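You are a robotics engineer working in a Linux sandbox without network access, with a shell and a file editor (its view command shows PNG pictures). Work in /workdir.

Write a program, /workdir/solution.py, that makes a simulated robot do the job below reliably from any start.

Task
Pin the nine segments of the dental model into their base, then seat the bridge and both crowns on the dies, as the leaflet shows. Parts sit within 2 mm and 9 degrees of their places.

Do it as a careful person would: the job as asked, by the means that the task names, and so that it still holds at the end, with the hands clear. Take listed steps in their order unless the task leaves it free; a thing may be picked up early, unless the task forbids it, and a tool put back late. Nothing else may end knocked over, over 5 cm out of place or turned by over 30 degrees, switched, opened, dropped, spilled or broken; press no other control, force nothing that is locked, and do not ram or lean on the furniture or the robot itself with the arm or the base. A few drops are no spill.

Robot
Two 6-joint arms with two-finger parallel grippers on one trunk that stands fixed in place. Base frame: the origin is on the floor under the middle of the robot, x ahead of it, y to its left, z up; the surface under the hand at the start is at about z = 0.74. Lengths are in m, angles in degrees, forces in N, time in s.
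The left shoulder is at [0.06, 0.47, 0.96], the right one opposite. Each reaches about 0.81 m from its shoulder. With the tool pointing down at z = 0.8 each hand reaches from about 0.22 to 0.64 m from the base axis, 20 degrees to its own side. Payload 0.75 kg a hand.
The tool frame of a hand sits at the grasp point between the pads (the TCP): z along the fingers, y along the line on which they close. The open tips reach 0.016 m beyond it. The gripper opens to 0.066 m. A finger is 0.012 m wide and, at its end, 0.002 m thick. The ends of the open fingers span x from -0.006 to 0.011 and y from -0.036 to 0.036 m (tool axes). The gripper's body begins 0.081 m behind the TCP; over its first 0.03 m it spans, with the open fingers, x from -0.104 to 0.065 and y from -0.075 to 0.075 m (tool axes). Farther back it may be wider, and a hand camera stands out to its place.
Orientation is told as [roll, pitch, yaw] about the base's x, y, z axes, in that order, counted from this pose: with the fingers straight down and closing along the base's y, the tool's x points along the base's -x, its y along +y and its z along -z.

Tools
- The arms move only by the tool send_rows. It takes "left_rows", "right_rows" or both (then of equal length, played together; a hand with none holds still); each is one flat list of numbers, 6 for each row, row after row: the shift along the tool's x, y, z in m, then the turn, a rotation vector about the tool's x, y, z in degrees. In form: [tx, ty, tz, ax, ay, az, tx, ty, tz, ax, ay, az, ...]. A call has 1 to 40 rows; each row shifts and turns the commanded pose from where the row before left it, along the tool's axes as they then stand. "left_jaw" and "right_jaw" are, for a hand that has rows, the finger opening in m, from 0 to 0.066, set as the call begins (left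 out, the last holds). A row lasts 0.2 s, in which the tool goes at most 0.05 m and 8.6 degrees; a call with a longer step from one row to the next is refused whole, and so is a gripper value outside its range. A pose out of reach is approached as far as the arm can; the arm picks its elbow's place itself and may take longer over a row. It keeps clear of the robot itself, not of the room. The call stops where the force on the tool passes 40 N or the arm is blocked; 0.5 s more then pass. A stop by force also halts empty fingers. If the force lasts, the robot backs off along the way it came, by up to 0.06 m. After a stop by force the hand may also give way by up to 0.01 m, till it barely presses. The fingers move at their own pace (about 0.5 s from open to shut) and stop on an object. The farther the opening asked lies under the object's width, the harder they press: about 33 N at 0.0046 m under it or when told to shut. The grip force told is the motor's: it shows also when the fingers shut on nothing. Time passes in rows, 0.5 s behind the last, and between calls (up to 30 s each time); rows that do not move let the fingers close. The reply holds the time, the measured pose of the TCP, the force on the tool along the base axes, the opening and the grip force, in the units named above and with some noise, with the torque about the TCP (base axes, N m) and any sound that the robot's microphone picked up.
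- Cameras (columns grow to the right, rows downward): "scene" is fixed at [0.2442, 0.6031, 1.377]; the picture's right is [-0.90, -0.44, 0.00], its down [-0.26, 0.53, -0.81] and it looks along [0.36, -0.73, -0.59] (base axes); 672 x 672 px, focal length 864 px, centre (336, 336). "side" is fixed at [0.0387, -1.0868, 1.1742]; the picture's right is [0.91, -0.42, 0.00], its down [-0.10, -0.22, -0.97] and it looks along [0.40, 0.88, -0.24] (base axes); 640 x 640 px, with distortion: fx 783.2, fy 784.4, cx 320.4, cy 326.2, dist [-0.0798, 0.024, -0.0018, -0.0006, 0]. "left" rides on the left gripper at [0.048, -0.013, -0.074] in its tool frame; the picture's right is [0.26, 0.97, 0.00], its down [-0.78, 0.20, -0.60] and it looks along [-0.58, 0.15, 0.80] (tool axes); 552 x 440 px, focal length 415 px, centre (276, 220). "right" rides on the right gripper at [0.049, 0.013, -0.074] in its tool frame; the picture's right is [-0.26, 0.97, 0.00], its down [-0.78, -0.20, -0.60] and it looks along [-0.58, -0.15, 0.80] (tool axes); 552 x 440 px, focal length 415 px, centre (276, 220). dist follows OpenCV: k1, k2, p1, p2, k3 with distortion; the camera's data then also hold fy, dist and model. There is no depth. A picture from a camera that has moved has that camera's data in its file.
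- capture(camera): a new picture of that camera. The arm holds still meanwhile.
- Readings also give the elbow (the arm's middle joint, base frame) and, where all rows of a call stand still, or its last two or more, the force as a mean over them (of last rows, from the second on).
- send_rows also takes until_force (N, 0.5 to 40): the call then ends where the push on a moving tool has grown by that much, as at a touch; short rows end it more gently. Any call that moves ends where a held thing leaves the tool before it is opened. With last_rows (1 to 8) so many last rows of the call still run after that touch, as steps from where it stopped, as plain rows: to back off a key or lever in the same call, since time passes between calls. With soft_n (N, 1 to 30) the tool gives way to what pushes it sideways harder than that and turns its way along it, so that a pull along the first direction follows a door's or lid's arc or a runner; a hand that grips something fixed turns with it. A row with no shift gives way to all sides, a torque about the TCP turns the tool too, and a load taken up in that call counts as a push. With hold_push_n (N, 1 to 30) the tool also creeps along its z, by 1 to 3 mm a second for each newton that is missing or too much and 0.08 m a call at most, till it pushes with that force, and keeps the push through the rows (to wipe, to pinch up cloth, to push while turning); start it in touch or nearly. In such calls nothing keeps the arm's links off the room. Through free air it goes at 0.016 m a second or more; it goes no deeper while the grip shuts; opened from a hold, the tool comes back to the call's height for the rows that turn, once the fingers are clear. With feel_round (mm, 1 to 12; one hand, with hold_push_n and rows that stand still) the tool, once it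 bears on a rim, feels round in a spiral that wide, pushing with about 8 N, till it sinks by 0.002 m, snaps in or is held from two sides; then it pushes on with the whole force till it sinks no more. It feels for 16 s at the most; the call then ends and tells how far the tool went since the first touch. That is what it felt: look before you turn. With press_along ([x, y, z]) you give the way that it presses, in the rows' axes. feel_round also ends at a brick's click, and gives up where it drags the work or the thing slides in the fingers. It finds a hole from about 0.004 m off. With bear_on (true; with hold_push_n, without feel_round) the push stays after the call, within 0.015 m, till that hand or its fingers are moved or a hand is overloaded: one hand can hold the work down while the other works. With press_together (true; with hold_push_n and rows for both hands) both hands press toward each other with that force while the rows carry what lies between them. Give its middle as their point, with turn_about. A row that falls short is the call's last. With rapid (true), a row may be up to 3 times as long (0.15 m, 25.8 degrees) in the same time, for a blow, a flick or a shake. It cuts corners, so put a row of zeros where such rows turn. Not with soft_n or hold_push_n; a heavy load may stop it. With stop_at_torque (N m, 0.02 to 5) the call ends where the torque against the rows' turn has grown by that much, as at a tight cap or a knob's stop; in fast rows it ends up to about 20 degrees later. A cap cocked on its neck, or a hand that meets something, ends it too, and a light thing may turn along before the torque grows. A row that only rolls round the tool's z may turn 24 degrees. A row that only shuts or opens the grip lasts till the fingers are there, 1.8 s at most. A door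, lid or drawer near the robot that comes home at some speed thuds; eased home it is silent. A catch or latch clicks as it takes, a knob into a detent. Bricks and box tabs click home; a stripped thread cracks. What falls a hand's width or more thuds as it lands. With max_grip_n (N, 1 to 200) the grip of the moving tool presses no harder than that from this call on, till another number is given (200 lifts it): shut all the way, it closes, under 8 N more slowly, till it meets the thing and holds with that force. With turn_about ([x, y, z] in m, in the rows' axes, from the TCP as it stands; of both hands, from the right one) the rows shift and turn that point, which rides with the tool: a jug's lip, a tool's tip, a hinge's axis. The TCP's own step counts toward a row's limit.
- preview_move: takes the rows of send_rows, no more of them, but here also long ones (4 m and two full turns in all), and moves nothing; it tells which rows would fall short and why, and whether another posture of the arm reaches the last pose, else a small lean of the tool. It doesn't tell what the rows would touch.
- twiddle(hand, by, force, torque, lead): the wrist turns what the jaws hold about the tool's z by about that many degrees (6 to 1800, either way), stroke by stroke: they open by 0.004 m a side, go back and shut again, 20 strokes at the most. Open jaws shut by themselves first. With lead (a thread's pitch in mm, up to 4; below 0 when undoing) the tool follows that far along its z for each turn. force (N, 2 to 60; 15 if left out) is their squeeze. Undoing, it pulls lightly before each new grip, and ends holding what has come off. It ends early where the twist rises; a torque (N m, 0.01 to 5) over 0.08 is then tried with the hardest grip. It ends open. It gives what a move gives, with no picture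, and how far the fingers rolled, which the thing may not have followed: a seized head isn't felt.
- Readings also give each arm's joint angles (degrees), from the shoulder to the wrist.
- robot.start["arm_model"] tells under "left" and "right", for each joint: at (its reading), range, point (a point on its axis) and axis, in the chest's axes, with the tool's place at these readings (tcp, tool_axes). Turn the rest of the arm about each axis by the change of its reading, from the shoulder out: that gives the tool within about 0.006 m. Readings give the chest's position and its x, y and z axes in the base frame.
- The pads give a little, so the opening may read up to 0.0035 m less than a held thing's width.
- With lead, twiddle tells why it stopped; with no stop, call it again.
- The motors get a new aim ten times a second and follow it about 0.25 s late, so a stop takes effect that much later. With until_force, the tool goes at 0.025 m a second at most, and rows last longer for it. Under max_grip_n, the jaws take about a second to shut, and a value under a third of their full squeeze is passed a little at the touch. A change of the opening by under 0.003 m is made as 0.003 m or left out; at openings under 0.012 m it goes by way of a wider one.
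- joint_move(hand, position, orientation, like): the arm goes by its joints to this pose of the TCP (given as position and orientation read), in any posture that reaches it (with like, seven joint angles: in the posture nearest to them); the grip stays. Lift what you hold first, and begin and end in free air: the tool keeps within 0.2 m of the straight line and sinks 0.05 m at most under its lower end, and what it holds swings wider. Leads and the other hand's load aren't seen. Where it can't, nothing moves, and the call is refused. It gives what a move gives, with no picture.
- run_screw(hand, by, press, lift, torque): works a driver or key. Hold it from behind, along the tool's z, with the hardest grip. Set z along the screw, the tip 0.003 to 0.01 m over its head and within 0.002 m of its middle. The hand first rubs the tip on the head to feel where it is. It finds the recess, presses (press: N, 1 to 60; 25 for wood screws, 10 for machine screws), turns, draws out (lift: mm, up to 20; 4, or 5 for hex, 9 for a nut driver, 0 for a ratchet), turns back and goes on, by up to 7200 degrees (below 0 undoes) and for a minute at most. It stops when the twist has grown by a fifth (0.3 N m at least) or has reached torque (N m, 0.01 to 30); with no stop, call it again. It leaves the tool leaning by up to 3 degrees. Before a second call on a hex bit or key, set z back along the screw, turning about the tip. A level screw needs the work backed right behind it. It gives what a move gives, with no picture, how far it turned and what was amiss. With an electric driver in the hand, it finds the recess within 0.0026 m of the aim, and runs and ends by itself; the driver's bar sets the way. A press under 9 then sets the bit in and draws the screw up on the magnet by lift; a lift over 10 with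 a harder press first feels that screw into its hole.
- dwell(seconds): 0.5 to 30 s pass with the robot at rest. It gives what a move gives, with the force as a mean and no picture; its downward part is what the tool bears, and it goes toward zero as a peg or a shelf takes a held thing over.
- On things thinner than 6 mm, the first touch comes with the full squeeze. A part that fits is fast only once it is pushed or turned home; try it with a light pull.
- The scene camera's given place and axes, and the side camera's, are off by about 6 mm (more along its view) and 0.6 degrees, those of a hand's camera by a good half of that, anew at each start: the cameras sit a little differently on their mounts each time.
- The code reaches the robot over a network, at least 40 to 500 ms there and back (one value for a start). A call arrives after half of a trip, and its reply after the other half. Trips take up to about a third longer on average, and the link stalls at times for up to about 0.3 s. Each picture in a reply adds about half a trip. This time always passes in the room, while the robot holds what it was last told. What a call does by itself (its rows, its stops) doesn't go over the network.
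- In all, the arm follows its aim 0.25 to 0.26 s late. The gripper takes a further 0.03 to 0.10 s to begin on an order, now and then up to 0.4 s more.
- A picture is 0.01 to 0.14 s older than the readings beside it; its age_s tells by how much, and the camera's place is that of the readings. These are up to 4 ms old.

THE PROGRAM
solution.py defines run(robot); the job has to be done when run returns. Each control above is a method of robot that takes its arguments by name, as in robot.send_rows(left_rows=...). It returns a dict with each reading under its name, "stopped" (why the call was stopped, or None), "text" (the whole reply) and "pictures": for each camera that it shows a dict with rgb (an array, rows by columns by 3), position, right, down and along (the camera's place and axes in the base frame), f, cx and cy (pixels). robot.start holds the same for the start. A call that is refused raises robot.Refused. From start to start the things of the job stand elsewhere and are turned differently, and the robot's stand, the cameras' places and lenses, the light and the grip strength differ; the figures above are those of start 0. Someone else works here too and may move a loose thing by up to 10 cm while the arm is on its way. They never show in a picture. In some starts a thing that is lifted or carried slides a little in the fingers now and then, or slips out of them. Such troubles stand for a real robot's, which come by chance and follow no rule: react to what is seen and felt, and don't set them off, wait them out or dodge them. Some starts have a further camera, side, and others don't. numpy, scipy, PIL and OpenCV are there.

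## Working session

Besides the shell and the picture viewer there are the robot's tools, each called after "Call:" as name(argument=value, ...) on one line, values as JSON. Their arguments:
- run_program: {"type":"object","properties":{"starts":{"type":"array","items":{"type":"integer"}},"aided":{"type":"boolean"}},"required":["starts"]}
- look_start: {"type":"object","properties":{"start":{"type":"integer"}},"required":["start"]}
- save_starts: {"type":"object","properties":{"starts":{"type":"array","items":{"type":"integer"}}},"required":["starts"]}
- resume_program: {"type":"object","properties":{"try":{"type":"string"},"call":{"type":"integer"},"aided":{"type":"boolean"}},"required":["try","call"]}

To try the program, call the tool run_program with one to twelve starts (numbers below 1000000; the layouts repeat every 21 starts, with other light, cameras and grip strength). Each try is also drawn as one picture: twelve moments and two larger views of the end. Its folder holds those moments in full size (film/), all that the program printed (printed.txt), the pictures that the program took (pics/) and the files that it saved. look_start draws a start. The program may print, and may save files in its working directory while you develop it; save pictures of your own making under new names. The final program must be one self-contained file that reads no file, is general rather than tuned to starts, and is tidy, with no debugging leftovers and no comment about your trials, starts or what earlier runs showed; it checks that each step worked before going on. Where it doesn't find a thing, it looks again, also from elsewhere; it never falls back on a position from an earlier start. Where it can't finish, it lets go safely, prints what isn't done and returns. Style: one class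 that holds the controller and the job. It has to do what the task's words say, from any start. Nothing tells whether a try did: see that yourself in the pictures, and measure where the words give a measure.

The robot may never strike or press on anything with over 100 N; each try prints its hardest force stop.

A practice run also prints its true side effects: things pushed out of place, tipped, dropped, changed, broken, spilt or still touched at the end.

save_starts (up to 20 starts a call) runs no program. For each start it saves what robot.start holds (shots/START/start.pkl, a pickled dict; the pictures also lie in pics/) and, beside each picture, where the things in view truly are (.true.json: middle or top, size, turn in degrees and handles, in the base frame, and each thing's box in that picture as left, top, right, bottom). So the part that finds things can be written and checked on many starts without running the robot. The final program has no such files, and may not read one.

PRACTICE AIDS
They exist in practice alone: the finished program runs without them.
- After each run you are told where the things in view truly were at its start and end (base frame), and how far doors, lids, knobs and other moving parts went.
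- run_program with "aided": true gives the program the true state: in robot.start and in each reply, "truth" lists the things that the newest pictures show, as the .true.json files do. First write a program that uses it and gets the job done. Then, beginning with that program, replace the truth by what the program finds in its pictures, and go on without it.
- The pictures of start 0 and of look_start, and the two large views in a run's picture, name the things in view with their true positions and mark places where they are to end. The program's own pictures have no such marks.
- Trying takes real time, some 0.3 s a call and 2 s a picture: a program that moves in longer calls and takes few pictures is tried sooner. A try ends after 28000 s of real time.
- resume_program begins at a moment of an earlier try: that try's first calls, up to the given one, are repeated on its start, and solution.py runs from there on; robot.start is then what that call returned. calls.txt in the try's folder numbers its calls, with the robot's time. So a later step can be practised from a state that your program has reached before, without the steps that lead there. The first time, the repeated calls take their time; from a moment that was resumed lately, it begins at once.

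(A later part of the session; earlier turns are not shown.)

View /workdir/start0/pics/000_scene.png

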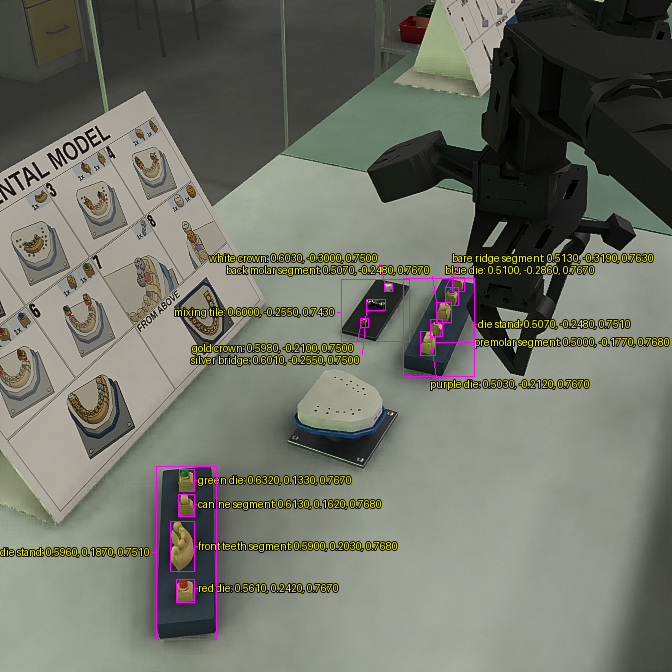

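```bash
cd /workdir; cat vis0.py; echo -----; cat edge.py; echo -----; cat fitparts.py; echo -----; cat fitbase.py; echo ----; cat sheet.py; ls tmp runs runs/009_start5 | head -120
```

```text
import numpy as np,cv2,pickle
from kin import *
def caps(run):
    log=pickle.load(open(run+'/log.pkl','rb')); out=[]
    for l in log:
        if l[0]=='cap':
            p=dict(list(l[4]['pictures'].values())[0]); p['hand']=l[1]; p['state']=l[3]; p['tag']=l[4].get('tag'); out.append(p)
    return out
def campose(p):
    u,_,v=np.linalg.svd(np.array([p['right'],p['down'],p['along']]).T); return u@v,np.array(p['position'])
def pr(p,R,t,P):
    c=(P-t)@R; return c[...,:2]/c[...,2:]*p['f']+[p['cx']-0.5,p['cy']-0.5]
def blobs(rgb):
    g=cv2.GaussianBlur(rgb.astype(np.float32).mean(2),(0,0),0.7)
    bg=cv2.morphologyEx(g,cv2.MORPH_CLOSE,cv2.getStructuringElement(cv2.MORPH_ELLIPSE,(21,21)))
    d=1-g/(bg+1); n,lab,st,c=cv2.connectedComponentsWithStats(((d>0.2)&(bg>100)).astype(np.uint8)); out=[]
    for i in range(1,n):
        x,y,w,h,a=st[i]
        if 5<a<300 and a>0.55*w*h and x>3 and y>3 and x+w<548 and y+h<436:
            s=(slice(y-2,y+h+2),slice(x-2,x+w+2)); W=np.clip(d[s]/d[s].max()-0.2,0,0.6); Y,X=np.mgrid[s]
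            out.append([(X*W).sum()/W.sum(),(Y*W).sum()/W.sum(),(d[s]>d[s].max()/2).sum()])
    return np.array(out)
-----
import numpy as np,cv2
FEAT={'tan':(0.5,0.5,-1),'red':(1,-1,0),'blue':(-0.5,-0.5,1),'green':(-0.5,1,-0.5),'purple':(0.5,-1,0.5)}
def hulls(uvs):
    out=[]
    for uv in uvs:
        i=cv2.convexHull(uv.astype(np.float32),returnPoints=False)[:,0]; a=uv[i]; e=np.roll(a,-1,0)-a; L=np.linalg.norm(e,axis=1)+1e-9
        n=np.c_[e[:,1],-e[:,0]]/L[:,None]; out.append((i,a,n,L))
    return out
def depth_in(h,P): return -(P@h[2].T-(h[1]*h[2]).sum(1)).max(1)
def outline(uvs,cls,gap=2.0):
    """-> piece-vertex indices (global), blend, normals, class"""
    H=hulls(uvs); off=np.cumsum([0]+[len(u) for u in uvs]); out=[]
    for k,(i,a,n,L) in enumerate(H):
        s=np.arange(gap/2,L.sum(),gap); c=np.r_[0,np.cumsum(L)]; e=np.clip(np.searchsorted(c,s)-1,0,len(L)-1); t=(s-c[e])/L[e]
        P=a[e]*(1-t[:,None])+np.roll(a,-1,0)[e]*t[:,None]; ok=np.ones(len(s),bool)
        for j,h in enumerate(H):
            if j!=k and cls[k]=='tan': ok&=(depth_in(h,P+n[e]*0.3)<0)&(depth_in(h,P+n[e]*2)<0)
        out.append((i[e][ok]+off[k],np.roll(i,-1)[e][ok]+off[k],t[ok],n[e][ok],np.full(ok.sum(),k)))
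    return [np.concatenate(x) for x in zip(*out)]
def search(img,P,N,W,rng):
    s=np.arange(-rng-2,rng+2.01,0.5); G=(P[:,None]+N[:,None]*s[:,None]).astype(np.float32)
    c=cv2.remap(img,G[...,0],G[...,1],cv2.INTER_LINEAR,borderMode=cv2.BORDER_REPLICATE); f=(c*W[:,None]).sum(2)
    g=(f[:,:-4]+f[:,1:-3]-f[:,3:-1]-f[:,4:])/2; k=np.clip(np.argmax(g*np.exp(-0.5*(s[2:-2]/(rng+1))**2),1),2,g.shape[1]-3); r=np.arange(len(P))
    a,b,d=g[r,k-1],g[r,k],g[r,k+1]; o=s[k+2]+0.5*np.clip(0.5*(a-d)/np.minimum(a-2*b+d,-1e-6),-1,1)
    return o,b,c[r,np.minimum(k+6,len(s)-1)]
-----
from vis0 import *
from edge import *
import sys
np.set_printoptions(precision=2,suppress=True,linewidth=200)
NS=int(sys.argv[1]) if len(sys.argv)>1 else 10; PH=float(sys.argv[2]) if len(sys.argv)>2 else 0.5
P={}
def par(n,v,sd=3): P[n]=[v,sd]
for n,v in dict(w0=7,w1=7,h1=9.5,w2=4.5,h2=14,ch0=14,ch1=15.5,cr0=0.8,sh=20.5,st=0.7,sr=0.75).items(): par(n,v,1 if v>1 else .3)
for i,(z,r) in enumerate([(0,.7),(.3,.97),(.6,1),(.88,.85),(1,.55)]): par(f'tz{i}',z,0.001 if i in(0,4) else .1); par(f'tr{i}',r,0.001 if i==2 else .2)
POS={'premolar':-71.5,'purple':-36.2,'molar':-0.5,'blue':37.6,'bare':71.3,'red':-64.3,'front':-15.5,'canine':30.7,'green':64.8}
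LEN={'premolar':15.5,'purple':7,'molar':16,'blue':10.5,'bare':7,'red':10.5,'canine':7,'green':13}
for k,x in POS.items():
    par(k+'.x',x); par(k+'.y',0,0.001 if k!='front' else 3)
    if k!='front':
        par(k+'.len',LEN[k]); par(k+'.a0',0.06,.3); par(k+'.a1',-0.06,.3)
        if k in('premolar','molar'): par(k+'.bow',0,1)
for i,a in enumerate(np.linspace(-0.85,0.85,7)):
    par(f'front.sx{i}',20*np.sin(a),0.001 if i==3 else (0.3 if 0<i<6 else 3)); par(f'front.sy{i}',20*(1-np.cos(a))-3,0.001 if i==3 else 2); par(f'front.sa{i}',-a,.2 if i in(0,6) else 0.05)
P['front.y'][0]=0
TEETH={'premolar':[(-3.7,0,3.5,4.3,8.5,0),(3.7,0,3.5,4.3,8.5,0)],'molar':[(-2.5,0,5,5.3,8,0)],'canine':[(0,0,3.7,3.8,9.5,0)],
 'front':[(20*np.sin(a),20*(1-np.cos(a))-3,w,3.2,9,-a) for a,w in((-.72,3.2),(-.36,4.1),(.05,4.1),(.4,3.2),(.72,3.7))]}
for k,L in TEETH.items():
    for i,t in enumerate(L):
        for n,v in zip('xyabhr',t): par(f'{k}.t{i}{n}',v,0.1 if n=='r' else 2)
DIES={'purple':(0,1.9,2.4,3.2,3.9),'blue':(0,3.5,3.5,4.7,4.7),'red':(0,3.5,3.5,4.7,4.7),'green':(1,3.5,3.5,4.7,4.7)}
for k,t in DIES.items():
    for n,v in zip(('dx','da','db','ca','cb'),t): par(f'{k}.{n}',v,2)
    par(k+'.dy',0,0.5); par(k+'.dr',0,0.05)
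def ring(x,y,a,b,z,r,n=12,ph=0.5):
    t=(np.arange(n)+ph)*2*np.pi/n; u,v=a*np.cos(t),b*np.sin(t); return np.c_[x+u*np.cos(r)+v*np.sin(r),y-u*np.sin(r)+v*np.cos(r),np.full(n,z)]
def build(p,k):
    prof=np.array([(-p['w0'],0),(p['w0'],0),(-p['w1'],p['h1']),(p['w1'],p['h1']),(-p['w2'],p['h2']),(p['w2'],p['h2'])])
    if k=='front': S=[(p[f'front.sx{i}'],p[f'front.sy{i}'],p[f'front.sa{i}']) for i in range(7)]
    else:
        S=[(-p[k+'.len']/2,0,p[k+'.a0']),(p[k+'.len']/2,0,p[k+'.a1'])]
        if k+'.bow' in p: S.insert(1,(0,-p[k+'.bow'],(S[0][2]+S[1][2])/2))
    sec=[np.c_[x+prof[:,0]*np.sin(a),y+prof[:,0]*np.cos(a),prof[:,1]] for x,y,a in S]
    V=[np.vstack(s) for s in zip(sec,sec[1:])]; C=['tan']*len(V)
    for i in range(len(TEETH.get(k,[]))):
        x,y,a,b,h,r=[p[f'{k}.t{i}{n}'] for n in 'xyabhr']
        V.append(np.vstack([ring(x,y,a*p[f'tr{j}'],b*p[f'tr{j}'],p['h2']+h*p[f'tz{j}'],r,NS,PH) for j in range(5)])); C.append('tan')
    if k in DIES:
        x,y,a,b,ca,cb,r=[p[f'{k}.{n}'] for n in('dx','dy','da','db','ca','cb','dr')]
        V.append(np.vstack([ring(x,y,ca*p['cr0'],cb*p['cr0'],p['ch0'],r),ring(x,y,ca,cb,p['ch1'],r)])); C.append('tan')
        V.append(np.vstack([ring(x,y,a,b,p['ch1'],r,16),ring(x,y,a-p['sr'],b-p['sr'],p['sh'],r,16)])); C.append(k)
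    return [v+[p[k+'.x'],p[k+'.y'],0] for v in V],C
names=list(P); x0=np.array([P[n][0] for n in names],float); sd=np.array([P[n][1] for n in names])
GROUP={'right':['premolar','purple','molar','blue','bare'],'left':['red','front','canine','green']}
STAND={'right':([0.39,-0.207,0.762],-81),'left':([0.406,0.166,0.762],-53)}
def centres(p,h):
    M=np.zeros((440,552),np.uint8)
def initcam(c,p):
    R,t=campose(c); o,yaw=STAND[c['hand']]; Z=Rot.from_euler('z',yaw,degrees=True).as_matrix(); R=Z.T@R; t=Z.T@(t-o)*1e3
    im=c['rgb'].astype(np.float32); m=(((im@np.array(FEAT['tan'],np.float32))>35)*2.-0.7).astype(np.float32); m[im.max(2)<45]=0
    best=None
    for roll in np.radians([-4,-2,0,2,4]):
      for sc in (0.92,1,1.08):
        R2=R@rod([0,0,1],roll); M=np.zeros((440,552),np.float32); t2=t+R[:,2]*(1-sc)*110
        for k in GROUP[c['hand']]:
            for v in build(p,k)[0]:
                if ((v-t2)@R2)[:,2].min()>20: cv2.fillConvexPoly(M,cv2.convexHull(pr(c,R2,t2,v).astype(np.int32)),1)
        r=cv2.matchTemplate(cv2.copyMakeBorder(m,70,70,70,70,0,value=0),M,cv2.TM_CCORR); _,v,_,(u,w)=cv2.minMaxLoc(r)
        if best is None or v>best[0]: best=(v,R2@rod([0,1,0],-(u-70)/415)@rod([1,0,0],(w-70)/415),t2)
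    return best[1:]
if __name__=='__main__':
    C=[c for c in caps('runs/009_start5') if 0.76<c['tag'][0][2]<0.78]
    x=x0.copy()
    try:
        pp,cams=pickle.load(open('tmp/parts.pkl','rb')); x=np.array([pp.get(n,v) for n,v in zip(names,x0)]); RN=[3,2,2,2,1.5,1.5,1.5]
    except FileNotFoundError:
        cams=[initcam(c,dict(zip(names,x))) for c in C]; RN=[14,12,10,8,7,6,5,4,4,3,3,2,2,2]
    for c in C:
        c['img']=c['rgb'].astype(np.float32); g=cv2.GaussianBlur(c['img'].max(2),(0,0),1.5)
    BB={'premolar':-71.3,'bare':71.2,'red':-64.4,'green':64.4}
    for it,rng in enumerate(RN):
        p=dict(zip(names,x)); M={k:build(p,k) for k in POS}; V={k:np.vstack(M[k][0]) for k in POS}; dV={k:np.zeros(V[k].shape+(len(x),)) for k in POS}
        for j,n in enumerate(names):
            q=dict(p); q[n]+=1e-4
            for k in ([n.split('.')[0]] if '.' in n else POS): dV[k][...,j]=(np.vstack(build(q,k)[0])-V[k])/1e-4
        N=len(x)+6*len(C); A=np.zeros((N,N)); b=np.zeros(N); tot=[]; draw=[]
        for ci,c in enumerate(C):
            R,t=cams[ci]; ks=[k for k in GROUP[c['hand']] if ((V[k]-t)@R)[:,2].min()>25]
            VV=np.vstack([V[k] for k in ks]); D=np.concatenate([dV[k] for k in ks]); cl=sum([M[k][1] for k in ks],[])
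            i0,i1,tt,n,pc=outline([pr(c,R,t,v) for k in ks for v in M[k][0]],cl)
            X=VV[i0]*(1-tt[:,None])+VV[i1]*tt[:,None]; uv=pr(c,R,t,X); W=np.array([FEAT[cl[i]] for i in pc],np.float32)
            o,g,outc=search(c['img'],uv,n,W,rng)
            ok=(g>14)&(uv>4).all(1)&(uv<[547,435]).all(1)&((outc[:,2]-outc[:,0]>6)|(outc.max(1)>60))
            w=ok/(1+(o/(0.25*rng+0.1))**2)**2; Xc=(X-t)@R
            Jc=c['f']/Xc[:,2:]*np.c_[n,-(n*Xc[:,:2]).sum(1)/Xc[:,2]]
            Jx=Jc@R.T; Js=np.einsum('ni,nij->nj',Jx,D[i0]*(1-tt[:,None,None])+D[i1]*tt[:,None,None])
            J=np.c_[Js*(it>=3 or len(RN)<10),-Jx,np.cross(Jc,Xc)]; idx=np.r_[np.arange(len(x)),len(x)+6*ci+np.arange(6)]
            A[np.ix_(idx,idx)]+=J.T@(J*w[:,None]); b[idx]+=J.T@(w*o); tot.append(o[ok]); draw.append((uv,ok))
        A[np.arange(len(x)),np.arange(len(x))]+=1/sd**2; b[:len(x)]+=(x0-x)/sd**2
        for k,v in BB.items():
            i,j=V[k][:,0].argmin(),V[k][:,0].argmax(); J=(dV[k][i,0]+dV[k][j,0])/2; A[:len(x),:len(x)]+=np.outer(J,J)*1e3; b[:len(x)]+=J*1e3*(v-(V[k][i,0]+V[k][j,0])/2)
        A[np.arange(len(x),N),np.arange(len(x),N)]+=np.tile([.01,.01,.01,100,100,100],len(C))
        d=np.linalg.solve(A,b); x+=d[:len(x)]
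        cams=[(R@Rot.from_rotvec(e[3:]).as_matrix(),t+e[:3]) for (R,t),e in zip(cams,d[len(x):].reshape(-1,6))]
        print(it,rng,'med',np.median(np.abs(np.concatenate(tot))).round(3),'worst',np.sort([np.median(np.abs(o)) for o in tot if len(o)])[-3:])
    p=dict(zip(names,x)); pickle.dump((p,cams),open('tmp/parts.pkl','wb'))
    last=''
    for n in names:
        k=n.split('.')[0] if '.' in n else ''
        if k!=last: print('\n'+k,np.ptp(V[k],axis=0),(V[k].max(0)+V[k].min(0))/2,end=' ')
        last=k; print('%s=%.2f'%(n.split('.')[-1],p[n]),end=' ')
    from sheet import sheet
    ims=[]
    for ci in (2,4,8,18,31,45):
        im=cv2.resize(C[ci]['rgb'][...,::-1],None,fx=2,fy=2,interpolation=cv2.INTER_CUBIC)
        for (u,v),k in zip(*draw[ci]): cv2.circle(im,(int((u*2+.5)*8),int((v*2+.5)*8)),6,(0,255,0) if k else (0,0,255),-1,cv2.LINE_AA,3)
        ims.append(im[80:780,200:900])
    sheet(ims,'tmp/a.png',3,0.9)
-----
from vis0 import *
from scipy.optimize import least_squares
np.set_printoptions(precision=2,suppress=True,linewidth=200)
C=caps('runs/009_start5')[29:33]
# order: front(big,small), canine(b,s), premolar(b,s), blue, green, purple, bare, red, molar
idx=[[18,16,17,15,11,14,8,7,4,3,13,12,10,9,6,5,2,1],
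     [8,14,6,7,4,5,2,3,0,1,16,11,17,12,15,10,13,9],
     [13,17,10,9,4,6,2,3,0,1,16,14,15,12,11,8,7,5],
     [3,1,6,7,12,10,15,14,18,17,2,5,4,8,9,11,13,16]]
obs=[blobs(p['rgb'])[i] for p,i in zip(C,idx)]
def back(p,uv,z):
    R,t=campose(p); d=np.c_[(uv-[p['cx']-.5,p['cy']-.5])/p['f'],np.ones(len(uv))]@R.T; return t+d*((z-t[2])/d[:,2:])
H0=back(C[0],obs[0][:,:2],0.795)
def res(x):
    H=np.c_[x[:36].reshape(18,2),np.full(18,x[36])]; r=[]
    for k,p in enumerate(C):
        R,t=campose(p); d=x[37+6*k:43+6*k]; R=Rot.from_rotvec(d[3:]).as_matrix()@R; t=t+d[:3]
        r+=[((pr(p,R,t,H)-obs[k][:,:2])/0.1).ravel(),d[:3]/0.005,d[3:]/0.06]
    return np.concatenate(r)
s=least_squares(res,np.r_[H0[:,:2].ravel(),0.795,np.zeros(24)],x_scale=1e-3); x=s.x
print(s.fun.std(),x[36]); print(np.c_[x[37:].reshape(-1,6)[:,:3]*1e3,np.degrees(x[37:].reshape(-1,6)[:,3:])])
H=x[:36].reshape(18,2)*1e3; print(np.c_[H,np.sqrt(obs[0][:,2]/np.pi)*2*np.linalg.norm(C[0]['position']-np.c_[H/1e3,np.full(18,x[36])],axis=1)/415*1e3])
D=H[0::2]-H[1::2]; print(np.linalg.norm(D,axis=1),np.degrees(np.arctan2(D[:,1],D[:,0])))
pickle.dump((H,x),open('tmp/holes.pkl','wb'))
----
import cv2,numpy as np,sys,os
def sheet(files,out,cols=3,scale=1.0,rot=True,labels=None):
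    ims=[]
    for i,f in enumerate(files):
        im=cv2.imread(f) if isinstance(f,str) else f.copy()
        if rot: im=np.ascontiguousarray(im[::-1,::-1])
        if scale!=1: im=cv2.resize(im,None,fx=scale,fy=scale,interpolation=cv2.INTER_CUBIC if scale>1 else cv2.INTER_AREA)
        lab=labels[i] if labels else (os.path.basename(f)[:-4] if isinstance(f,str) else str(i))
        cv2.putText(im,lab,(5,18),0,0.55,(0,255,255),1,cv2.LINE_AA); ims.append(im)
    h=max(i.shape[0] for i in ims);w=max(i.shape[1] for i in ims)
    ims=[cv2.copyMakeBorder(i,0,h-i.shape[0],0,w-i.shape[1],0) for i in ims]
    while len(ims)%cols: ims.append(np.zeros_like(ims[0]))
    cv2.imwrite(out,np.vstack([np.hstack(ims[i:i+cols]) for i in range(0,len(ims),cols)]))
if __name__=='__main__':
    sheet(sys.argv[4:],sys.argv[1],int(sys.argv[2]),float(sys.argv[3]))
runs:
003_start0
004_start2
005_start0
006_start0
007_start0
008_start0
009_start5

runs/009_start5:
calls.txt
film
film.png
log.pkl
pics
printed.txt
solution.py

tmp:
a.png
holes.pkl
leaf.png
parts.pkl
sheet0.png
sheet1.png
```

```bash
cd /workdir; ls runs/009_start5/pics | grep png | sed -n '28,36p'; python sheet.py tmp/a.png 3 1.0 $(ls runs/009_start5/pics/*.png | sed -n '28,33p'); ls runs/004_start2/pics | grep png | head -30
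```

```text
106_right.png
112_right.png
115_right.png
119_right.png
125_right.png
128_right.png
138_right.png
144_right.png
149_right.png
000_left.png
000_right.png
000_scene.png
000_side.png
005_left.png
007_left.png
009_left.png
012_left.png
016_right.png
019_right.png
```

View /workdir/tmp/a.png

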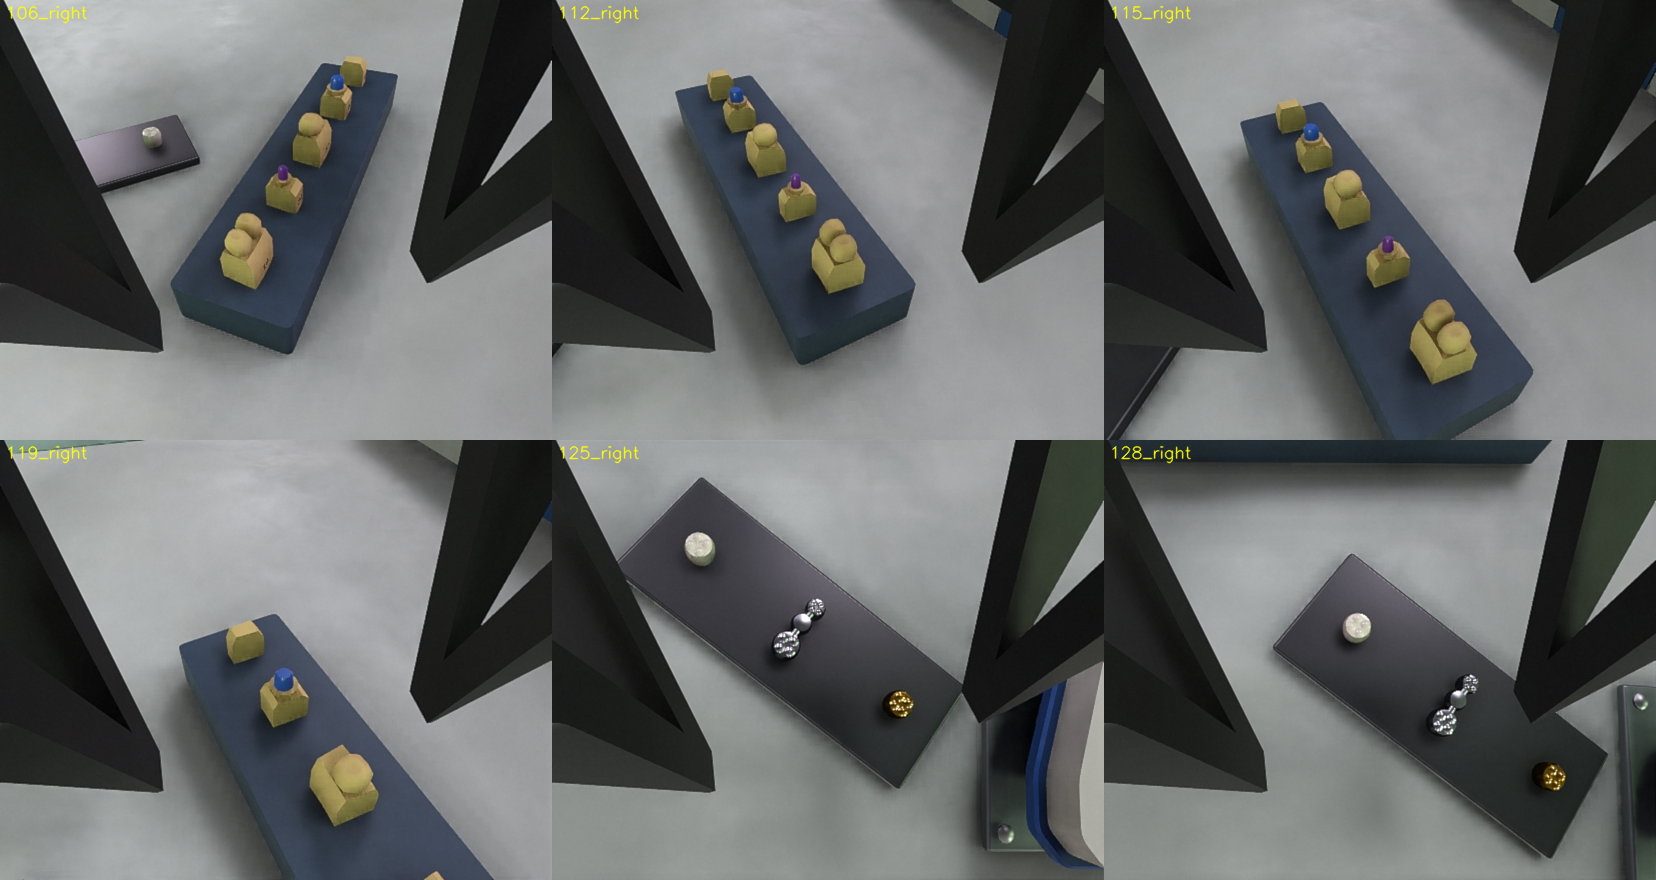

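```bash
cd /workdir; python sheet.py tmp/a.png 3 1.0 $(ls runs/009_start5/pics/*.png | sed -n '34,39p'); python - <<'E'
import cv2
im=cv2.imread('/workdir/tmp/leaf.png'); print(im.shape)
E
```

```text
(1150, 1200, 3)
```

View /workdir/tmp/a.png

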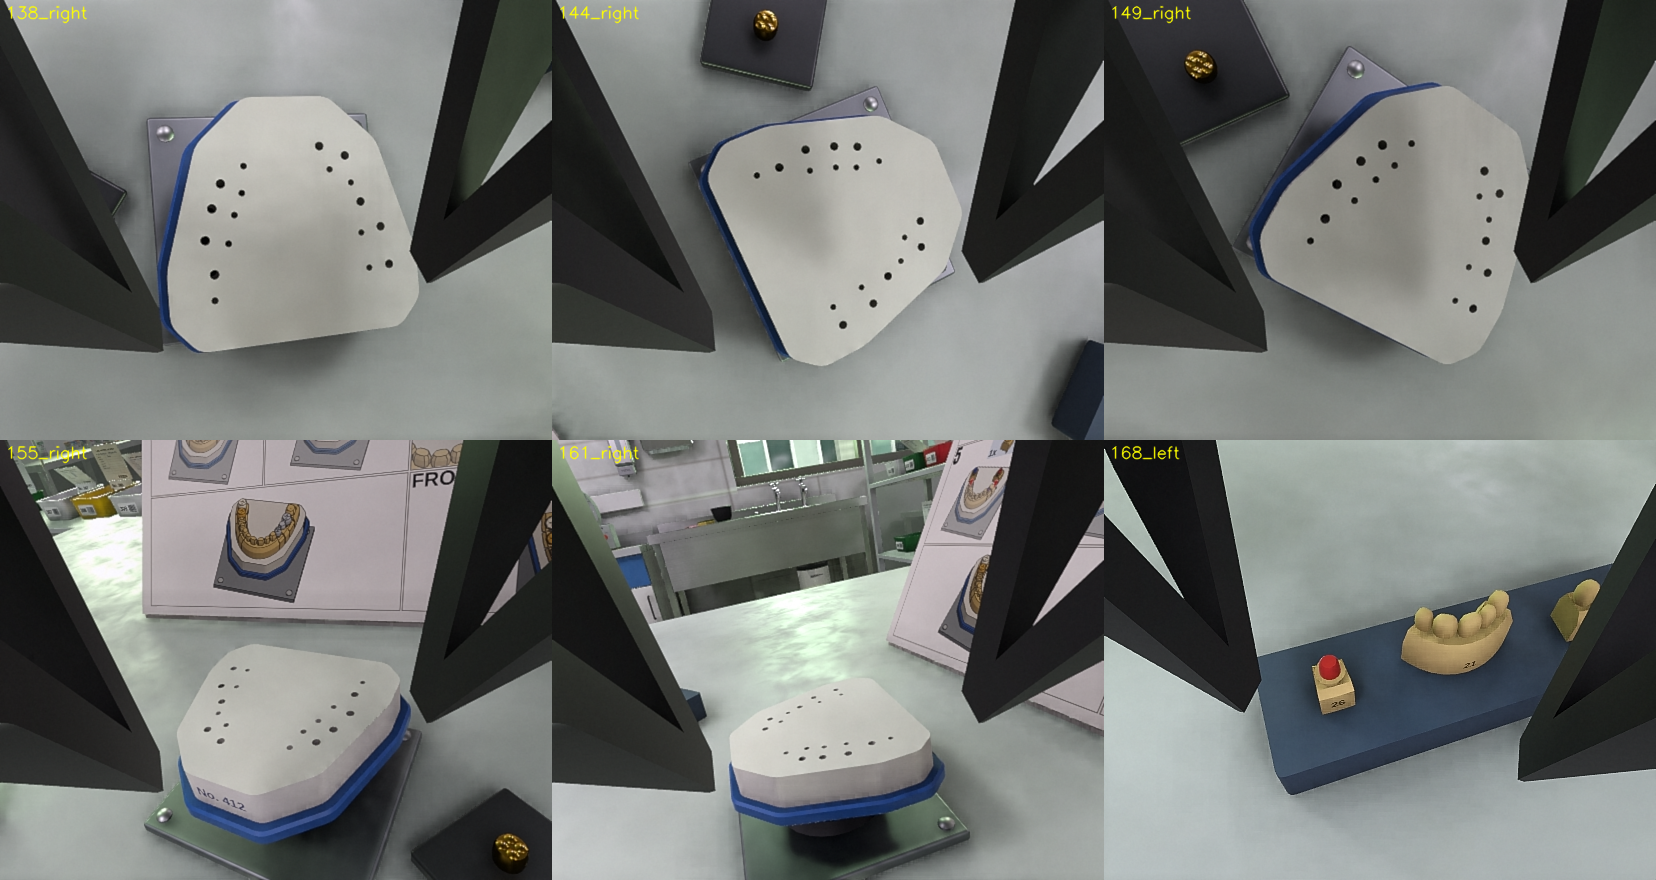

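View /workdir/tmp/leaf.png

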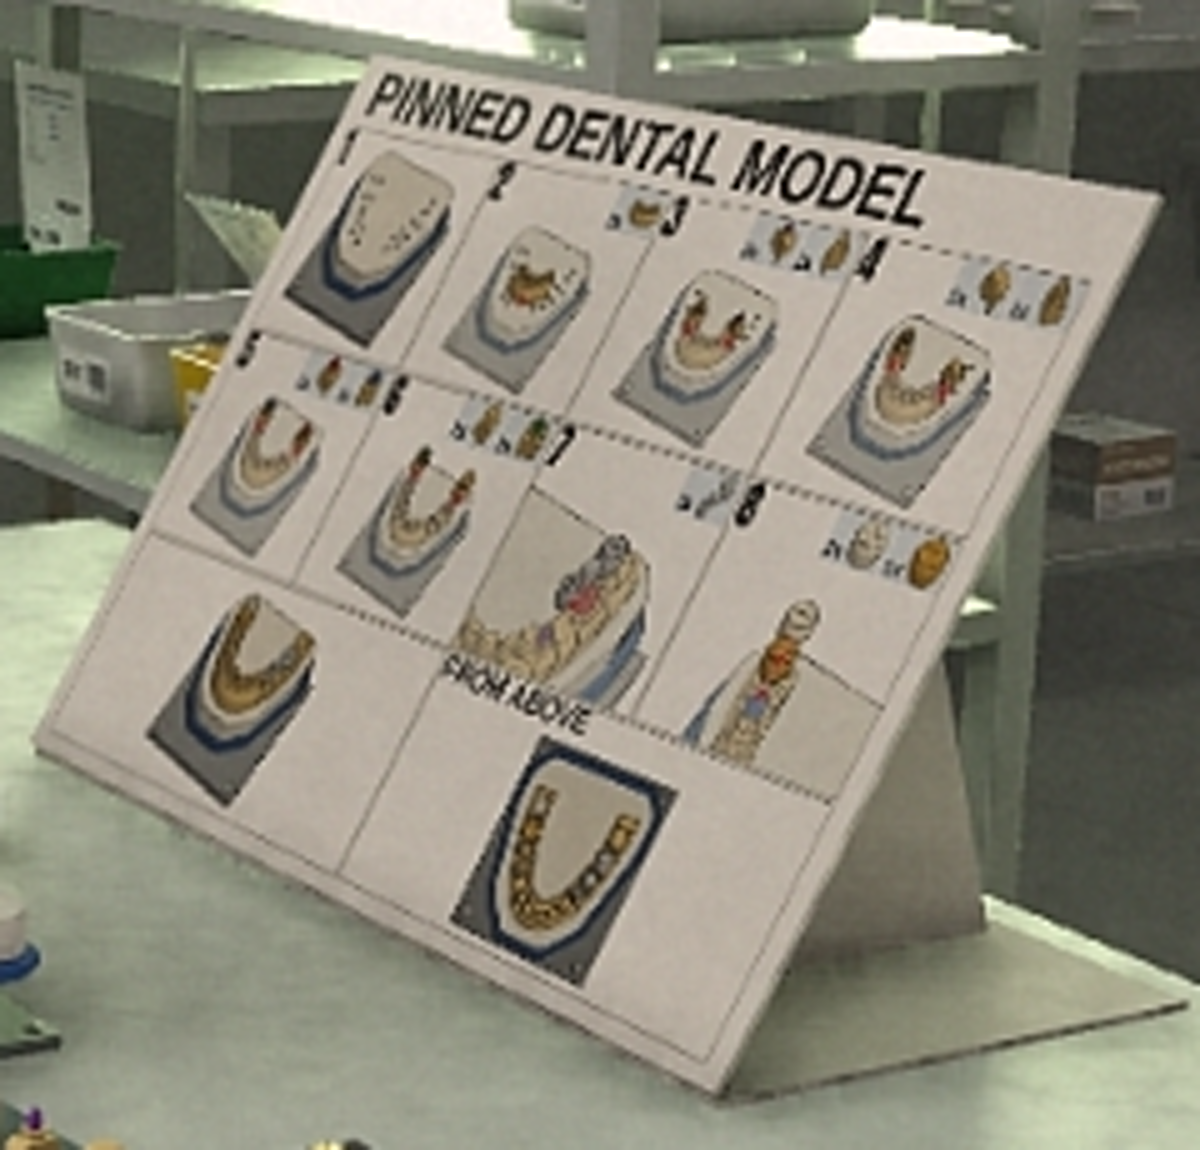

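```bash
cd /workdir; cat shots/0/pics/000_scene.true.json | python -c "
import json,sys
for t in json.load(sys.stdin): print(t)
" 2>/dev/null || head -c 2500 shots/0/pics/000_scene.true.json; python - <<'E'
import pickle,numpy as np
p,c=pickle.load(open('/workdir/tmp/parts.pkl','rb'))
last=''
for n in p:
    k=n.split('.')[0] if '.' in n else ''
    if k!=last: print('\n'+k,end=' ')
    last=k; print('%s=%.2f'%(n.split('.')[-1],p[n]),end=' ')
E
cat runs/009_start5/printed.txt | tail -30 | cut -c1-400
```

```text
time_s
things
w0=6.76 w1=6.79 h1=10.17 w2=4.69 h2=14.14 ch0=14.00 ch1=15.06 cr0=0.80 sh=19.80 st=0.70 sr=0.46 tz0=-0.00 tr0=0.81 tz1=0.35 tr1=1.01 tz2=0.66 tr2=1.00 tz3=0.95 tr3=0.76 tz4=1.00 tr4=0.59 
premolar x=-71.38 y=0.00 len=14.90 a0=0.10 a1=-0.13 bow=0.37 
purple x=-35.90 y=-0.00 len=7.25 a0=0.08 a1=-0.07 
molar x=0.01 y=0.00 len=15.77 a0=0.07 a1=-0.07 bow=0.22 
blue x=37.76 y=-0.00 len=10.86 a0=0.06 a1=-0.07 
bare x=71.19 y=0.00 len=7.01 a0=0.04 a1=-0.05 
red x=-64.40 y=-0.00 len=10.66 a0=0.06 a1=-0.06 
front x=-16.27 y=2.81 
canine x=30.16 y=0.00 len=7.06 a0=0.08 a1=-0.10 
green x=64.41 y=-0.00 len=12.49 a0=0.06 a1=-0.06 
front sx0=-14.80 sy0=6.80 sa0=1.04 sx1=-10.67 sy1=1.17 sa1=0.61 sx2=-5.56 sy2=-1.93 sa2=0.30 sx3=-0.00 sy3=-3.00 sa3=0.01 sx4=5.44 sy4=-2.14 sa4=-0.26 sx5=10.87 sy5=0.37 sa5=-0.55 sx6=16.52 sy6=4.80 sa6=-0.75 
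premolar t0x=-3.99 t0y=0.08 t0a=3.93 t0b=4.65 t0h=8.19 t0r=0.04 t1x=3.70 t1y=0.10 t1a=3.91 t1b=4.59 t1h=8.40 t1r=-0.05 
molar t0x=-2.45 t0y=0.13 t0a=5.49 t0b=5.56 t0h=7.82 t0r=0.01 
canine t0x=0.01 t0y=0.11 t0a=3.91 t0b=3.73 t0h=9.17 t0r=0.02 
front t0x=-12.98 t0y=4.48 t0a=3.39 t0b=2.72 t0h=8.62 t0r=0.89 t1x=-7.59 t1y=-0.57 t1a=4.48 t1b=2.81 t1h=9.25 t1r=0.53 t2x=0.46 t2y=-2.68 t2a=4.43 t2b=2.90 t2h=9.16 t2r=-0.02 t3x=7.65 t3y=-0.96 t3a=3.38 t3b=2.83 t3h=8.55 t3r=-0.41 t4x=13.65 t4y=2.64 t4a=3.95 t4b=3.70 t4h=9.22 t4r=-0.69 
purple dx=-0.13 da=1.97 db=2.04 ca=3.54 cb=3.69 dy=0.02 dr=0.00 
blue dx=-0.02 da=3.45 db=3.45 ca=5.22 cb=5.25 dy=0.16 dr=-0.00 
red dx=-0.02 da=3.39 db=3.44 ca=5.05 cb=5.08 dy=0.13 dr=0.01 
green dx=0.93 da=3.35 db=3.40 ca=5.13 cb=5.02 dy=0.12 dr=0.01 LOW 0 25 False
LOW 0 25 False
LOW 0 25 False
LOW 90 25 False
LOW 90 25 False
LOW 90 25 False
LOW 0 20 False
LOW 0 20 False
LOW 70 20 False
LOW 70 20 False
UNREACH [0.545, -0.028, 0.795] 45 30 True
LOW 0 35 False
LOW 0 25 False
LOW 0 25 False
LOW 0 25 False
LOW -90 25 False
LOW -90 25 False
LOW -90 25 False
UNREACH [0.435 0.128 0.772] 180 20 False
```

```bash
cd /workdir; python - <<'E'
import json,pickle,numpy as np
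for t in json.load(open('shots/0/pics/000_scene.true.json'))['things']: print(t)
print()
for s in range(21):
    T={}
    for c in ('scene','left','right','side'):
        try:
            for t in json.load(open(f'shots/{s}/pics/000_{c}.true.json'))['things']:
                n=t['name']+(('L' if t['centre'][1]>0 else 'R') if t['name']=='die stand' else ''); T[n]=t
        except FileNotFoundError: pass
    print(s,[(k,T[k]['centre'][:2],T[k].get('turn_deg',T[k].get('turn'))) if k in T else None for k in ('die standL','die standR','mixing tile')])
E
```

```text
{'name': 'front teeth segment', 'centre': [0.59, 0.203, 0.768], 'size': [0.042, 0.02, 0.034], 'yaw': -57.0, 'tilt': 0, 'foot_top_z': [0.751, 0.785], 'box': [170, 521, 194, 571]}
{'name': 'canine segment', 'centre': [0.613, 0.162, 0.768], 'size': [0.008, 0.014, 0.034], 'yaw': -57.0, 'tilt': 0, 'foot_top_z': [0.751, 0.785], 'box': [178, 494, 194, 516]}
{'name': 'premolar segment', 'centre': [0.5, -0.177, 0.768], 'size': [0.017, 0.014, 0.033], 'yaw': -85.0, 'tilt': 0, 'foot_top_z': [0.751, 0.784], 'box': [420, 331, 435, 355]}
{'name': 'blue die', 'centre': [0.51, -0.286, 0.767], 'size': [0.012, 0.014, 0.032], 'yaw': -85.0, 'tilt': 0, 'foot_top_z': [0.751, 0.782], 'box': [445, 287, 458, 305]}
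{'name': 'green die', 'centre': [0.632, 0.133, 0.767], 'size': [0.014, 0.014, 0.032], 'yaw': -57.0, 'tilt': 0, 'foot_top_z': [0.751, 0.782], 'box': [179, 469, 194, 491]}
{'name': 'purple die', 'centre': [0.503, -0.212, 0.767], 'size': [0.008, 0.014, 0.032], 'yaw': -85.0, 'tilt': 0, 'foot_top_z': [0.751, 0.782], 'box': [430, 319, 442, 336]}
{'name': 'bare ridge segment', 'centre': [0.513, -0.319, 0.763], 'size': [0.008, 0.014, 0.025], 'yaw': -85.0, 'tilt': 0, 'foot_top_z': [0.751, 0.776], 'box': [452, 277, 464, 291]}
{'name': 'red die', 'centre': [0.561, 0.242, 0.767], 'size': [0.012, 0.014, 0.032], 'yaw': -57.0, 'tilt': 0, 'foot_top_z': [0.751, 0.782], 'box': [176, 579, 194, 602]}
{'name': 'back molar segment', 'centre': [0.507, -0.248, 0.767], 'size': [0.017, 0.014, 0.033], 'yaw': -85.0, 'tilt': 0, 'foot_top_z': [0.751, 0.784], 'box': [436, 302, 451, 322]}
{'name': 'gold crown', 'centre': [0.598, -0.21, 0.75], 'size': [0.01, 0.01, 0.008], 'yaw': -87.0, 'tilt': 0, 'foot_top_z': [0.746, 0.754], 'box': [360, 318, 368, 327]}
{'name': 'white crown', 'centre': [0.603, -0.3, 0.75], 'size': [0.01, 0.01, 0.008], 'yaw': -87.0, 'tilt': 0, 'foot_top_z': [0.746, 0.754], 'box': [384, 283, 392, 291]}
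{'name': 'silver bridge', 'centre': [0.601, -0.255, 0.75], 'size': [0.026, 0.01, 0.008], 'yaw': 3.0, 'tilt': 0, 'foot_top_z': [0.746, 0.754], 'box': [366, 299, 385, 310]}
{'name': 'die stand', 'centre': [0.507, -0.248, 0.751], 'size': [0.18, 0.048, 0.022], 'yaw': -85.0, 'tilt': 0, 'foot_top_z': [0.74, 0.762], 'box': [403, 278, 474, 376]}
{'name': 'die stand', 'centre': [0.596, 0.187, 0.751], 'size': [0.18, 0.048, 0.022], 'yaw': -57.0, 'tilt': 0, 'foot_top_z': [0.74, 0.762], 'box': [156, 466, 216, 639]}
{'name': 'mixing tile', 'centre': [0.6, -0.255, 0.743], 'size': [0.13, 0.048, 0.006], 'yaw': -87.0, 'tilt': 0, 'foot_top_z': [0.74, 0.746], 'box': [341, 279, 409, 341]}

0 [('die standL', [0.596, 0.187], None), ('die standR', [0.507, -0.248], None), ('mixing tile', [0.6, -0.255], None)]
1 [('die standL', [0.582, 0.207], None), ('die standR', [0.413, -0.187], None), ('mixing tile', [0.559, -0.235], None)]
2 [('die standL', [0.541, 0.167], None), ('die standR', [0.449, -0.244], None), ('mixing tile', [0.539, -0.232], None)]
3 [('die standL', [0.43, 0.113], None), ('die standR', [0.425, -0.236], None), ('mixing tile', [0.592, -0.235], None)]
4 [('die standL', [0.485, 0.123], None), ('die standR', [0.443, -0.18], None), ('mixing tile', [0.624, -0.218], None)]
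5 [('die standL', [0.406, 0.166], None), ('die standR', [0.39, -0.207], None), ('mixing tile', [0.508, -0.153], None)]
6 [('die standL', [0.406, 0.138], None), ('die standR', [0.42, -0.164], None), ('mixing tile', [0.544, -0.209], None)]
7 [('die standL', [0.416, 0.166], None), ('die standR', [0.475, -0.231], None), ('mixing tile', [0.588, -0.254], None)]
8 [('die standL', [0.524, 0.19], None), ('die standR', [0.439, -0.118], None), ('mixing tile', [0.515, -0.263], None)]
9 [('die standL', [0.451, 0.122], None), ('die standR', [0.422, -0.197], None), ('mixing tile', [0.588, -0.264], None)]
10 [('die standL', [0.458, 0.123], None), ('die standR', [0.465, -0.225], None), ('mixing tile', [0.598, -0.252], None)]
11 [('die standL', [0.543, 0.185], None), ('die standR', [0.423, -0.175], None), ('mixing tile', [0.531, -0.174], None)]
12 [('die standL', [0.505, 0.188], None), ('die standR', [0.475, -0.177], None), ('mixing tile', [0.593, -0.239], None)]
13 [('die standL', [0.512, 0.123], None), ('die standR', [0.41, -0.235], None), ('mixing tile', [0.521, -0.241], None)]
14 [('die standL', [0.431, 0.135], None), ('die standR', [0.485, -0.206], None), ('mixing tile', [0.605, -0.245], None)]
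15 [('die standL', [0.404, 0.1], None), ('die standR', [0.38, -0.179], None), ('mixing tile', [0.531, -0.234], None)]
16 [('die standL', [0.4, 0.159], None), ('die standR', [0.476, -0.241], None), ('mixing tile', [0.613, -0.247], None)]
17 [('die standL', [0.529, 0.151], None), ('die standR', [0.475, -0.192], None), ('mixing tile', [0.588, -0.23], None)]
18 [('die standL', [0.494, 0.154], None), ('die standR', [0.444, -0.219], None), ('mixing tile', [0.611, -0.219], None)]
19 [('die standL', [0.409, 0.158], None), ('die standR', [0.466, -0.235], None), ('mixing tile', [0.573, -0.23], None)]
20 [('die standL', [0.52, 0.15], None), ('die standR', [0.414, -0.157], None), ('mixing tile', [0.549, -0.195], None)]
```

```bash
cd /workdir; cat runs/008_start0/solution.py; head -c 5000 runs/008_start0/printed.txt; cat an1.py plot.py
```

```text
import sys; sys.path.insert(0,'/workdir')
from dev import *
def run(robot):
    x=X(robot); h='right'
    r=x.jm('left',[0.35,0.3,0.98],tool(0,0))
    r=x.jm(h,[0.55,-0.05,0.89],tool(0,42))
    R=rpy(r['right_orientation'])
    out={}
    def series(name,d,step,nrow,n=14,**kw):
        d=R.T@np.array(d,float); L=[]
        robot.send_rows(right_rows=[float(v) for v in np.r_[d*0.004,0,0,0]]*5)
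        for i in range(n):
            L.append(robot.send_rows(right_rows=[float(v) for v in np.r_[d*step*1e-3,0,0,0]]*nrow,**kw))
        tot=0.02+n*nrow*step*1e-3
        robot.send_rows(right_rows=[float(v) for v in np.r_[-d*tot/5,0,0,0]]*5)
        out[name]=L
        P=np.array([l['right_position'] for l in L])*1e3; q=np.degrees([qfit(ideal(h),l,h) for l in L])
        F=np.array([l['right_wrist_force'] for l in L])
        print(name.ljust(16),'mean',np.diff(P,axis=0).mean(0).round(2),'sd',np.diff(P,axis=0).std(0).round(2),'q',np.diff(q,axis=0).std(0).round(2),'F',F.mean(0).round(1),F.std(0).round(1))
    for nm,d in (('z',[0,0,-1]),('x',[-1,0,0])):
        series(nm+' 25x.02',d,0.02,25)
        series(nm+' 10x.05',d,0.05,10)
        series(nm+' 5x.1',d,0.1,5)
        series(nm+' 1x.5',d,0.5,1)
        series(nm+' 1x2',d,2,1)
        series(nm+' 10x.05 soft',d,0.05,10,soft_n=30)
        series(nm+' 5x.1 soft',d,0.1,5,soft_n=30)
        series(nm+' 1x.5 soft',d,0.5,1,soft_n=30)
        series(nm+' 4x.5 soft',d,0.5,4,soft_n=30)
        series(nm+' 1x2 soft',d,2,1,soft_n=30)
    pickle.dump(out,open('out.pkl','wb'))
jm left [0.35 0.3  0.98] -> [0.3494, 0.2986, 0.9723] [0.6, 1.3, 0.0] [30.5, -0.9, 0.0, 108.1, 0.1, 74.2, 30.4] [3.4, -3.1, 0.9] 0.066 0.0 None 1.7 []
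jm right [ 0.55 -0.05  0.89] -> [0.5467, -0.0565, 0.8755] [-2.0, -40.5, 1.1] [49.5, 48.1, 0.0, 59.1, -39.9, 52.3, 68.4] [-6.0, -6.3, 0.6] 0.066 0.0 None 3.4 []
z 25x.02         mean [-0.12  0.04 -0.39] sd [0.1  0.1  0.22] q [0.02 0.05 0.08 0.04 0.08 0.03] F [-0.4 -0.7  0.8] [0.5 0.7 0.6]
z 10x.05         mean [-0.05 -0.09 -0.25] sd [0.05 0.09 0.16] q [0.01 0.03 0.06 0.03 0.06 0.01] F [0.8 0.8 0.6] [0.7 0.9 0.7]
z 5x.1           mean [-0.05 -0.02 -0.79] sd [0.16 0.2  0.62] q [0.03 0.08 0.1  0.12 0.13 0.11] F [-0.  -0.2  1.5] [1.  1.1 0.5]
z 1x.5           mean [ 0.03  0.06 -0.34] sd [0.11 0.19 0.57] q [0.01 0.07 0.06 0.04 0.06 0.07] F [-0.6 -0.8  1.4] [1.7 1.7 0.4]
z 1x2            mean [-0.05 -0.02 -2.02] sd [0.23 0.38 1.08] q [0.05 0.11 0.15 0.14 0.15 0.11] F [ 0.3 -0.2  1.8] [0.8 1.4 0.4]
z 10x.05 soft    mean [-0.03 -0.04 -0.28] sd [0.14 0.12 0.12] q [0.01 0.05 0.09 0.03 0.08 0.03] F [-0.2 -0.3  0.5] [0.6 0.5 0.6]
z 5x.1 soft      mean [-0.05  0.03 -0.51] sd [0.13 0.32 0.44] q [0.02 0.05 0.08 0.08 0.13 0.09] F [0.8 0.8 1.5] [0.9 1.  0.4]
z 1x.5 soft      mean [-0.01  0.05 -0.38] sd [0.14 0.15 0.27] q [0.03 0.04 0.06 0.09 0.11 0.04] F [-0.2 -0.6  1.8] [0.7 1.  0.4]
z 4x.5 soft      mean [ 0.07  0.08 -1.86] sd [0.14 0.22 0.45] q [0.03 0.07 0.09 0.09 0.06 0.09] F [0.5 0.5 1.7] [0.6 0.7 0.6]
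z 1x2 soft       mean [ 0.02  0.04 -1.82] sd [0.23 0.36 0.73] q [0.05 0.09 0.14 0.13 0.1  0.1 ] F [0.4 0.4 1.6] [0.7 0.9 0.6]
x 25x.02         mean [-0.15  0.17  0.59] sd [0.16 0.13 0.24] q [0.03 0.08 0.12 0.05 0.11 0.03] F [ 2.   2.3 -1.1] [1.4 1.7 0.7]
x 10x.05         mean [-0.14  0.09  0.34] sd [0.18 0.11 0.09] q [0.03 0.05 0.09 0.07 0.1  0.04] F [ 3.7  4.3 -1. ] [1.1 1.4 0.6]
x 5x.1           mean [-0.75 -0.05  0.11] sd [0.45 0.51 0.59] q [0.07 0.11 0.18 0.15 0.11 0.12] F [ 6.1  6.9 -1.6] [1.  1.1 0.4]
x 1x.5           mean [-0.51 -0.1  -0.01] sd [0.45 0.43 0.38] q [0.07 0.08 0.2  0.17 0.1  0.16] F [ 6.1  6.9 -1.3] [1.  1.1 0.5]
x 1x2            mean [-2.02  0.02  0.1 ] sd [0.45 0.72 0.46] q [0.06 0.1  0.23 0.12 0.13 0.11] F [ 6.6  7.4 -1.5] [0.7 0.5 0.4]
x 10x.05 soft    mean [-0.13  0.08  0.38] sd [0.12 0.12 0.17] q [0.03 0.06 0.1  0.12 0.08 0.06] F [ 3.9  4.2 -1.3] [1.3 1.5 0.5]
x 5x.1 soft      mean [-0.71  0.07  0.01] sd [0.5  0.39 0.36] q [0.06 0.09 0.22 0.13 0.1  0.12] F [ 7.   6.9 -1.4] [0.6 0.6 0.2]
x 1x.5 soft      mean [-0.45 -0.05 -0.05] sd [0.49 0.31 0.36] q [0.06 0.09 0.2  0.13 0.13 0.12] F [ 6.8  7.5 -1.5] [0.5 0.4 0.4]
x 4x.5 soft      mean [-1.94  0.08 -0.05] sd [0.56 0.73 0.47] q [0.07 0.13 0.21 0.1  0.07 0.12] F [ 6.4  7.3 -1.6] [0.6 0.5 0.4]
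x 1x2 soft       mean [-1.95 -0.02  0.09] sd [0.62 0.59 0.39] q [0.07 0.12 0.22 0.16 0.14 0.13] F [ 6.5  7.5 -1.3] [0.6 0.4 0.4]
from kin import *
from plot import *
from sheet import sheet
import sys
np.set_printoptions(precision=3,suppress=True,linewidth=200)
log=pickle.load(open(sys.argv[1]+'/log.pkl','rb'))
h='right';a=ideal(h)
L=log[4:]; qm=np.array([qfit(a,l[4],h) for l in L]); qc=np.array([a.ik(l[2],l[3],q)[0] for l,q in zip(L,qm)])
qm=np.degrees(qm);qc=np.degrees(qc); n=len(L)//6; ims=[]
for j in range(6):
    s=slice(j*n,j*n+n); c=qc[0:n].mean(0)[j] if j else qc[-1,0]
    ims.append(plot([(qc[s,j]-c,qm[s,j]-c)],title=f'j{j} q vs cmd'))
for j in range(6):
    ims.append(plot([(np.arange(len(L)),qc[:,j]-qm[:,j])],title=f'j{j} err'))
sheet(ims,'tmp/a.png',3,1,rot=False,labels=['']*18)
import numpy as np,cv2
def plot(series,w=420,h=320,title=''):
    im=np.full((h,w,3),255,np.uint8); X=np.concatenate([s[0] for s in series]);Y=np.concatenate([s[1] for s in series])
    x0,x1,y0,y1=X.min(),X.max()+1e-9,Y.min(),Y.max()+1e-9
    f=lambda x,y:(int(40+(x-x0)/(x1-x0)*(w-50)),int(h-20-(y-y0)/(y1-y0)*(h-45)))
    for v in np.linspace(y0,y1,5): cv2.line(im,f(x0,v),f(x1,v),(225,225,225)); cv2.putText(im,'%.3g'%v,(0,f(x0,v)[1]),0,0.35,(0,0,0))
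    for v in np.linspace(x0,x1,5): cv2.line(im,f(v,y0),f(v,y1),(225,225,225)); cv2.putText(im,'%.3g'%v,(f(v,y0)[0]-15,h-5),0,0.35,(0,0,0))
    C=[(200,0,0),(0,0,220),(0,150,0),(0,140,255),(180,0,180),(120,120,0),(0,0,0)]
    for k,s in enumerate(series):
        P=[f(a,b) for a,b in zip(s[0],s[1])]
        for i,p in enumerate(P):
            cv2.circle(im,p,2,C[k%7],-1)
            if i and len(s)<3: cv2.line(im,P[i-1],p,C[k%7],1,cv2.LINE_AA)
    cv2.putText(im,title,(45,15),0,0.5,(0,0,0)); return im
```

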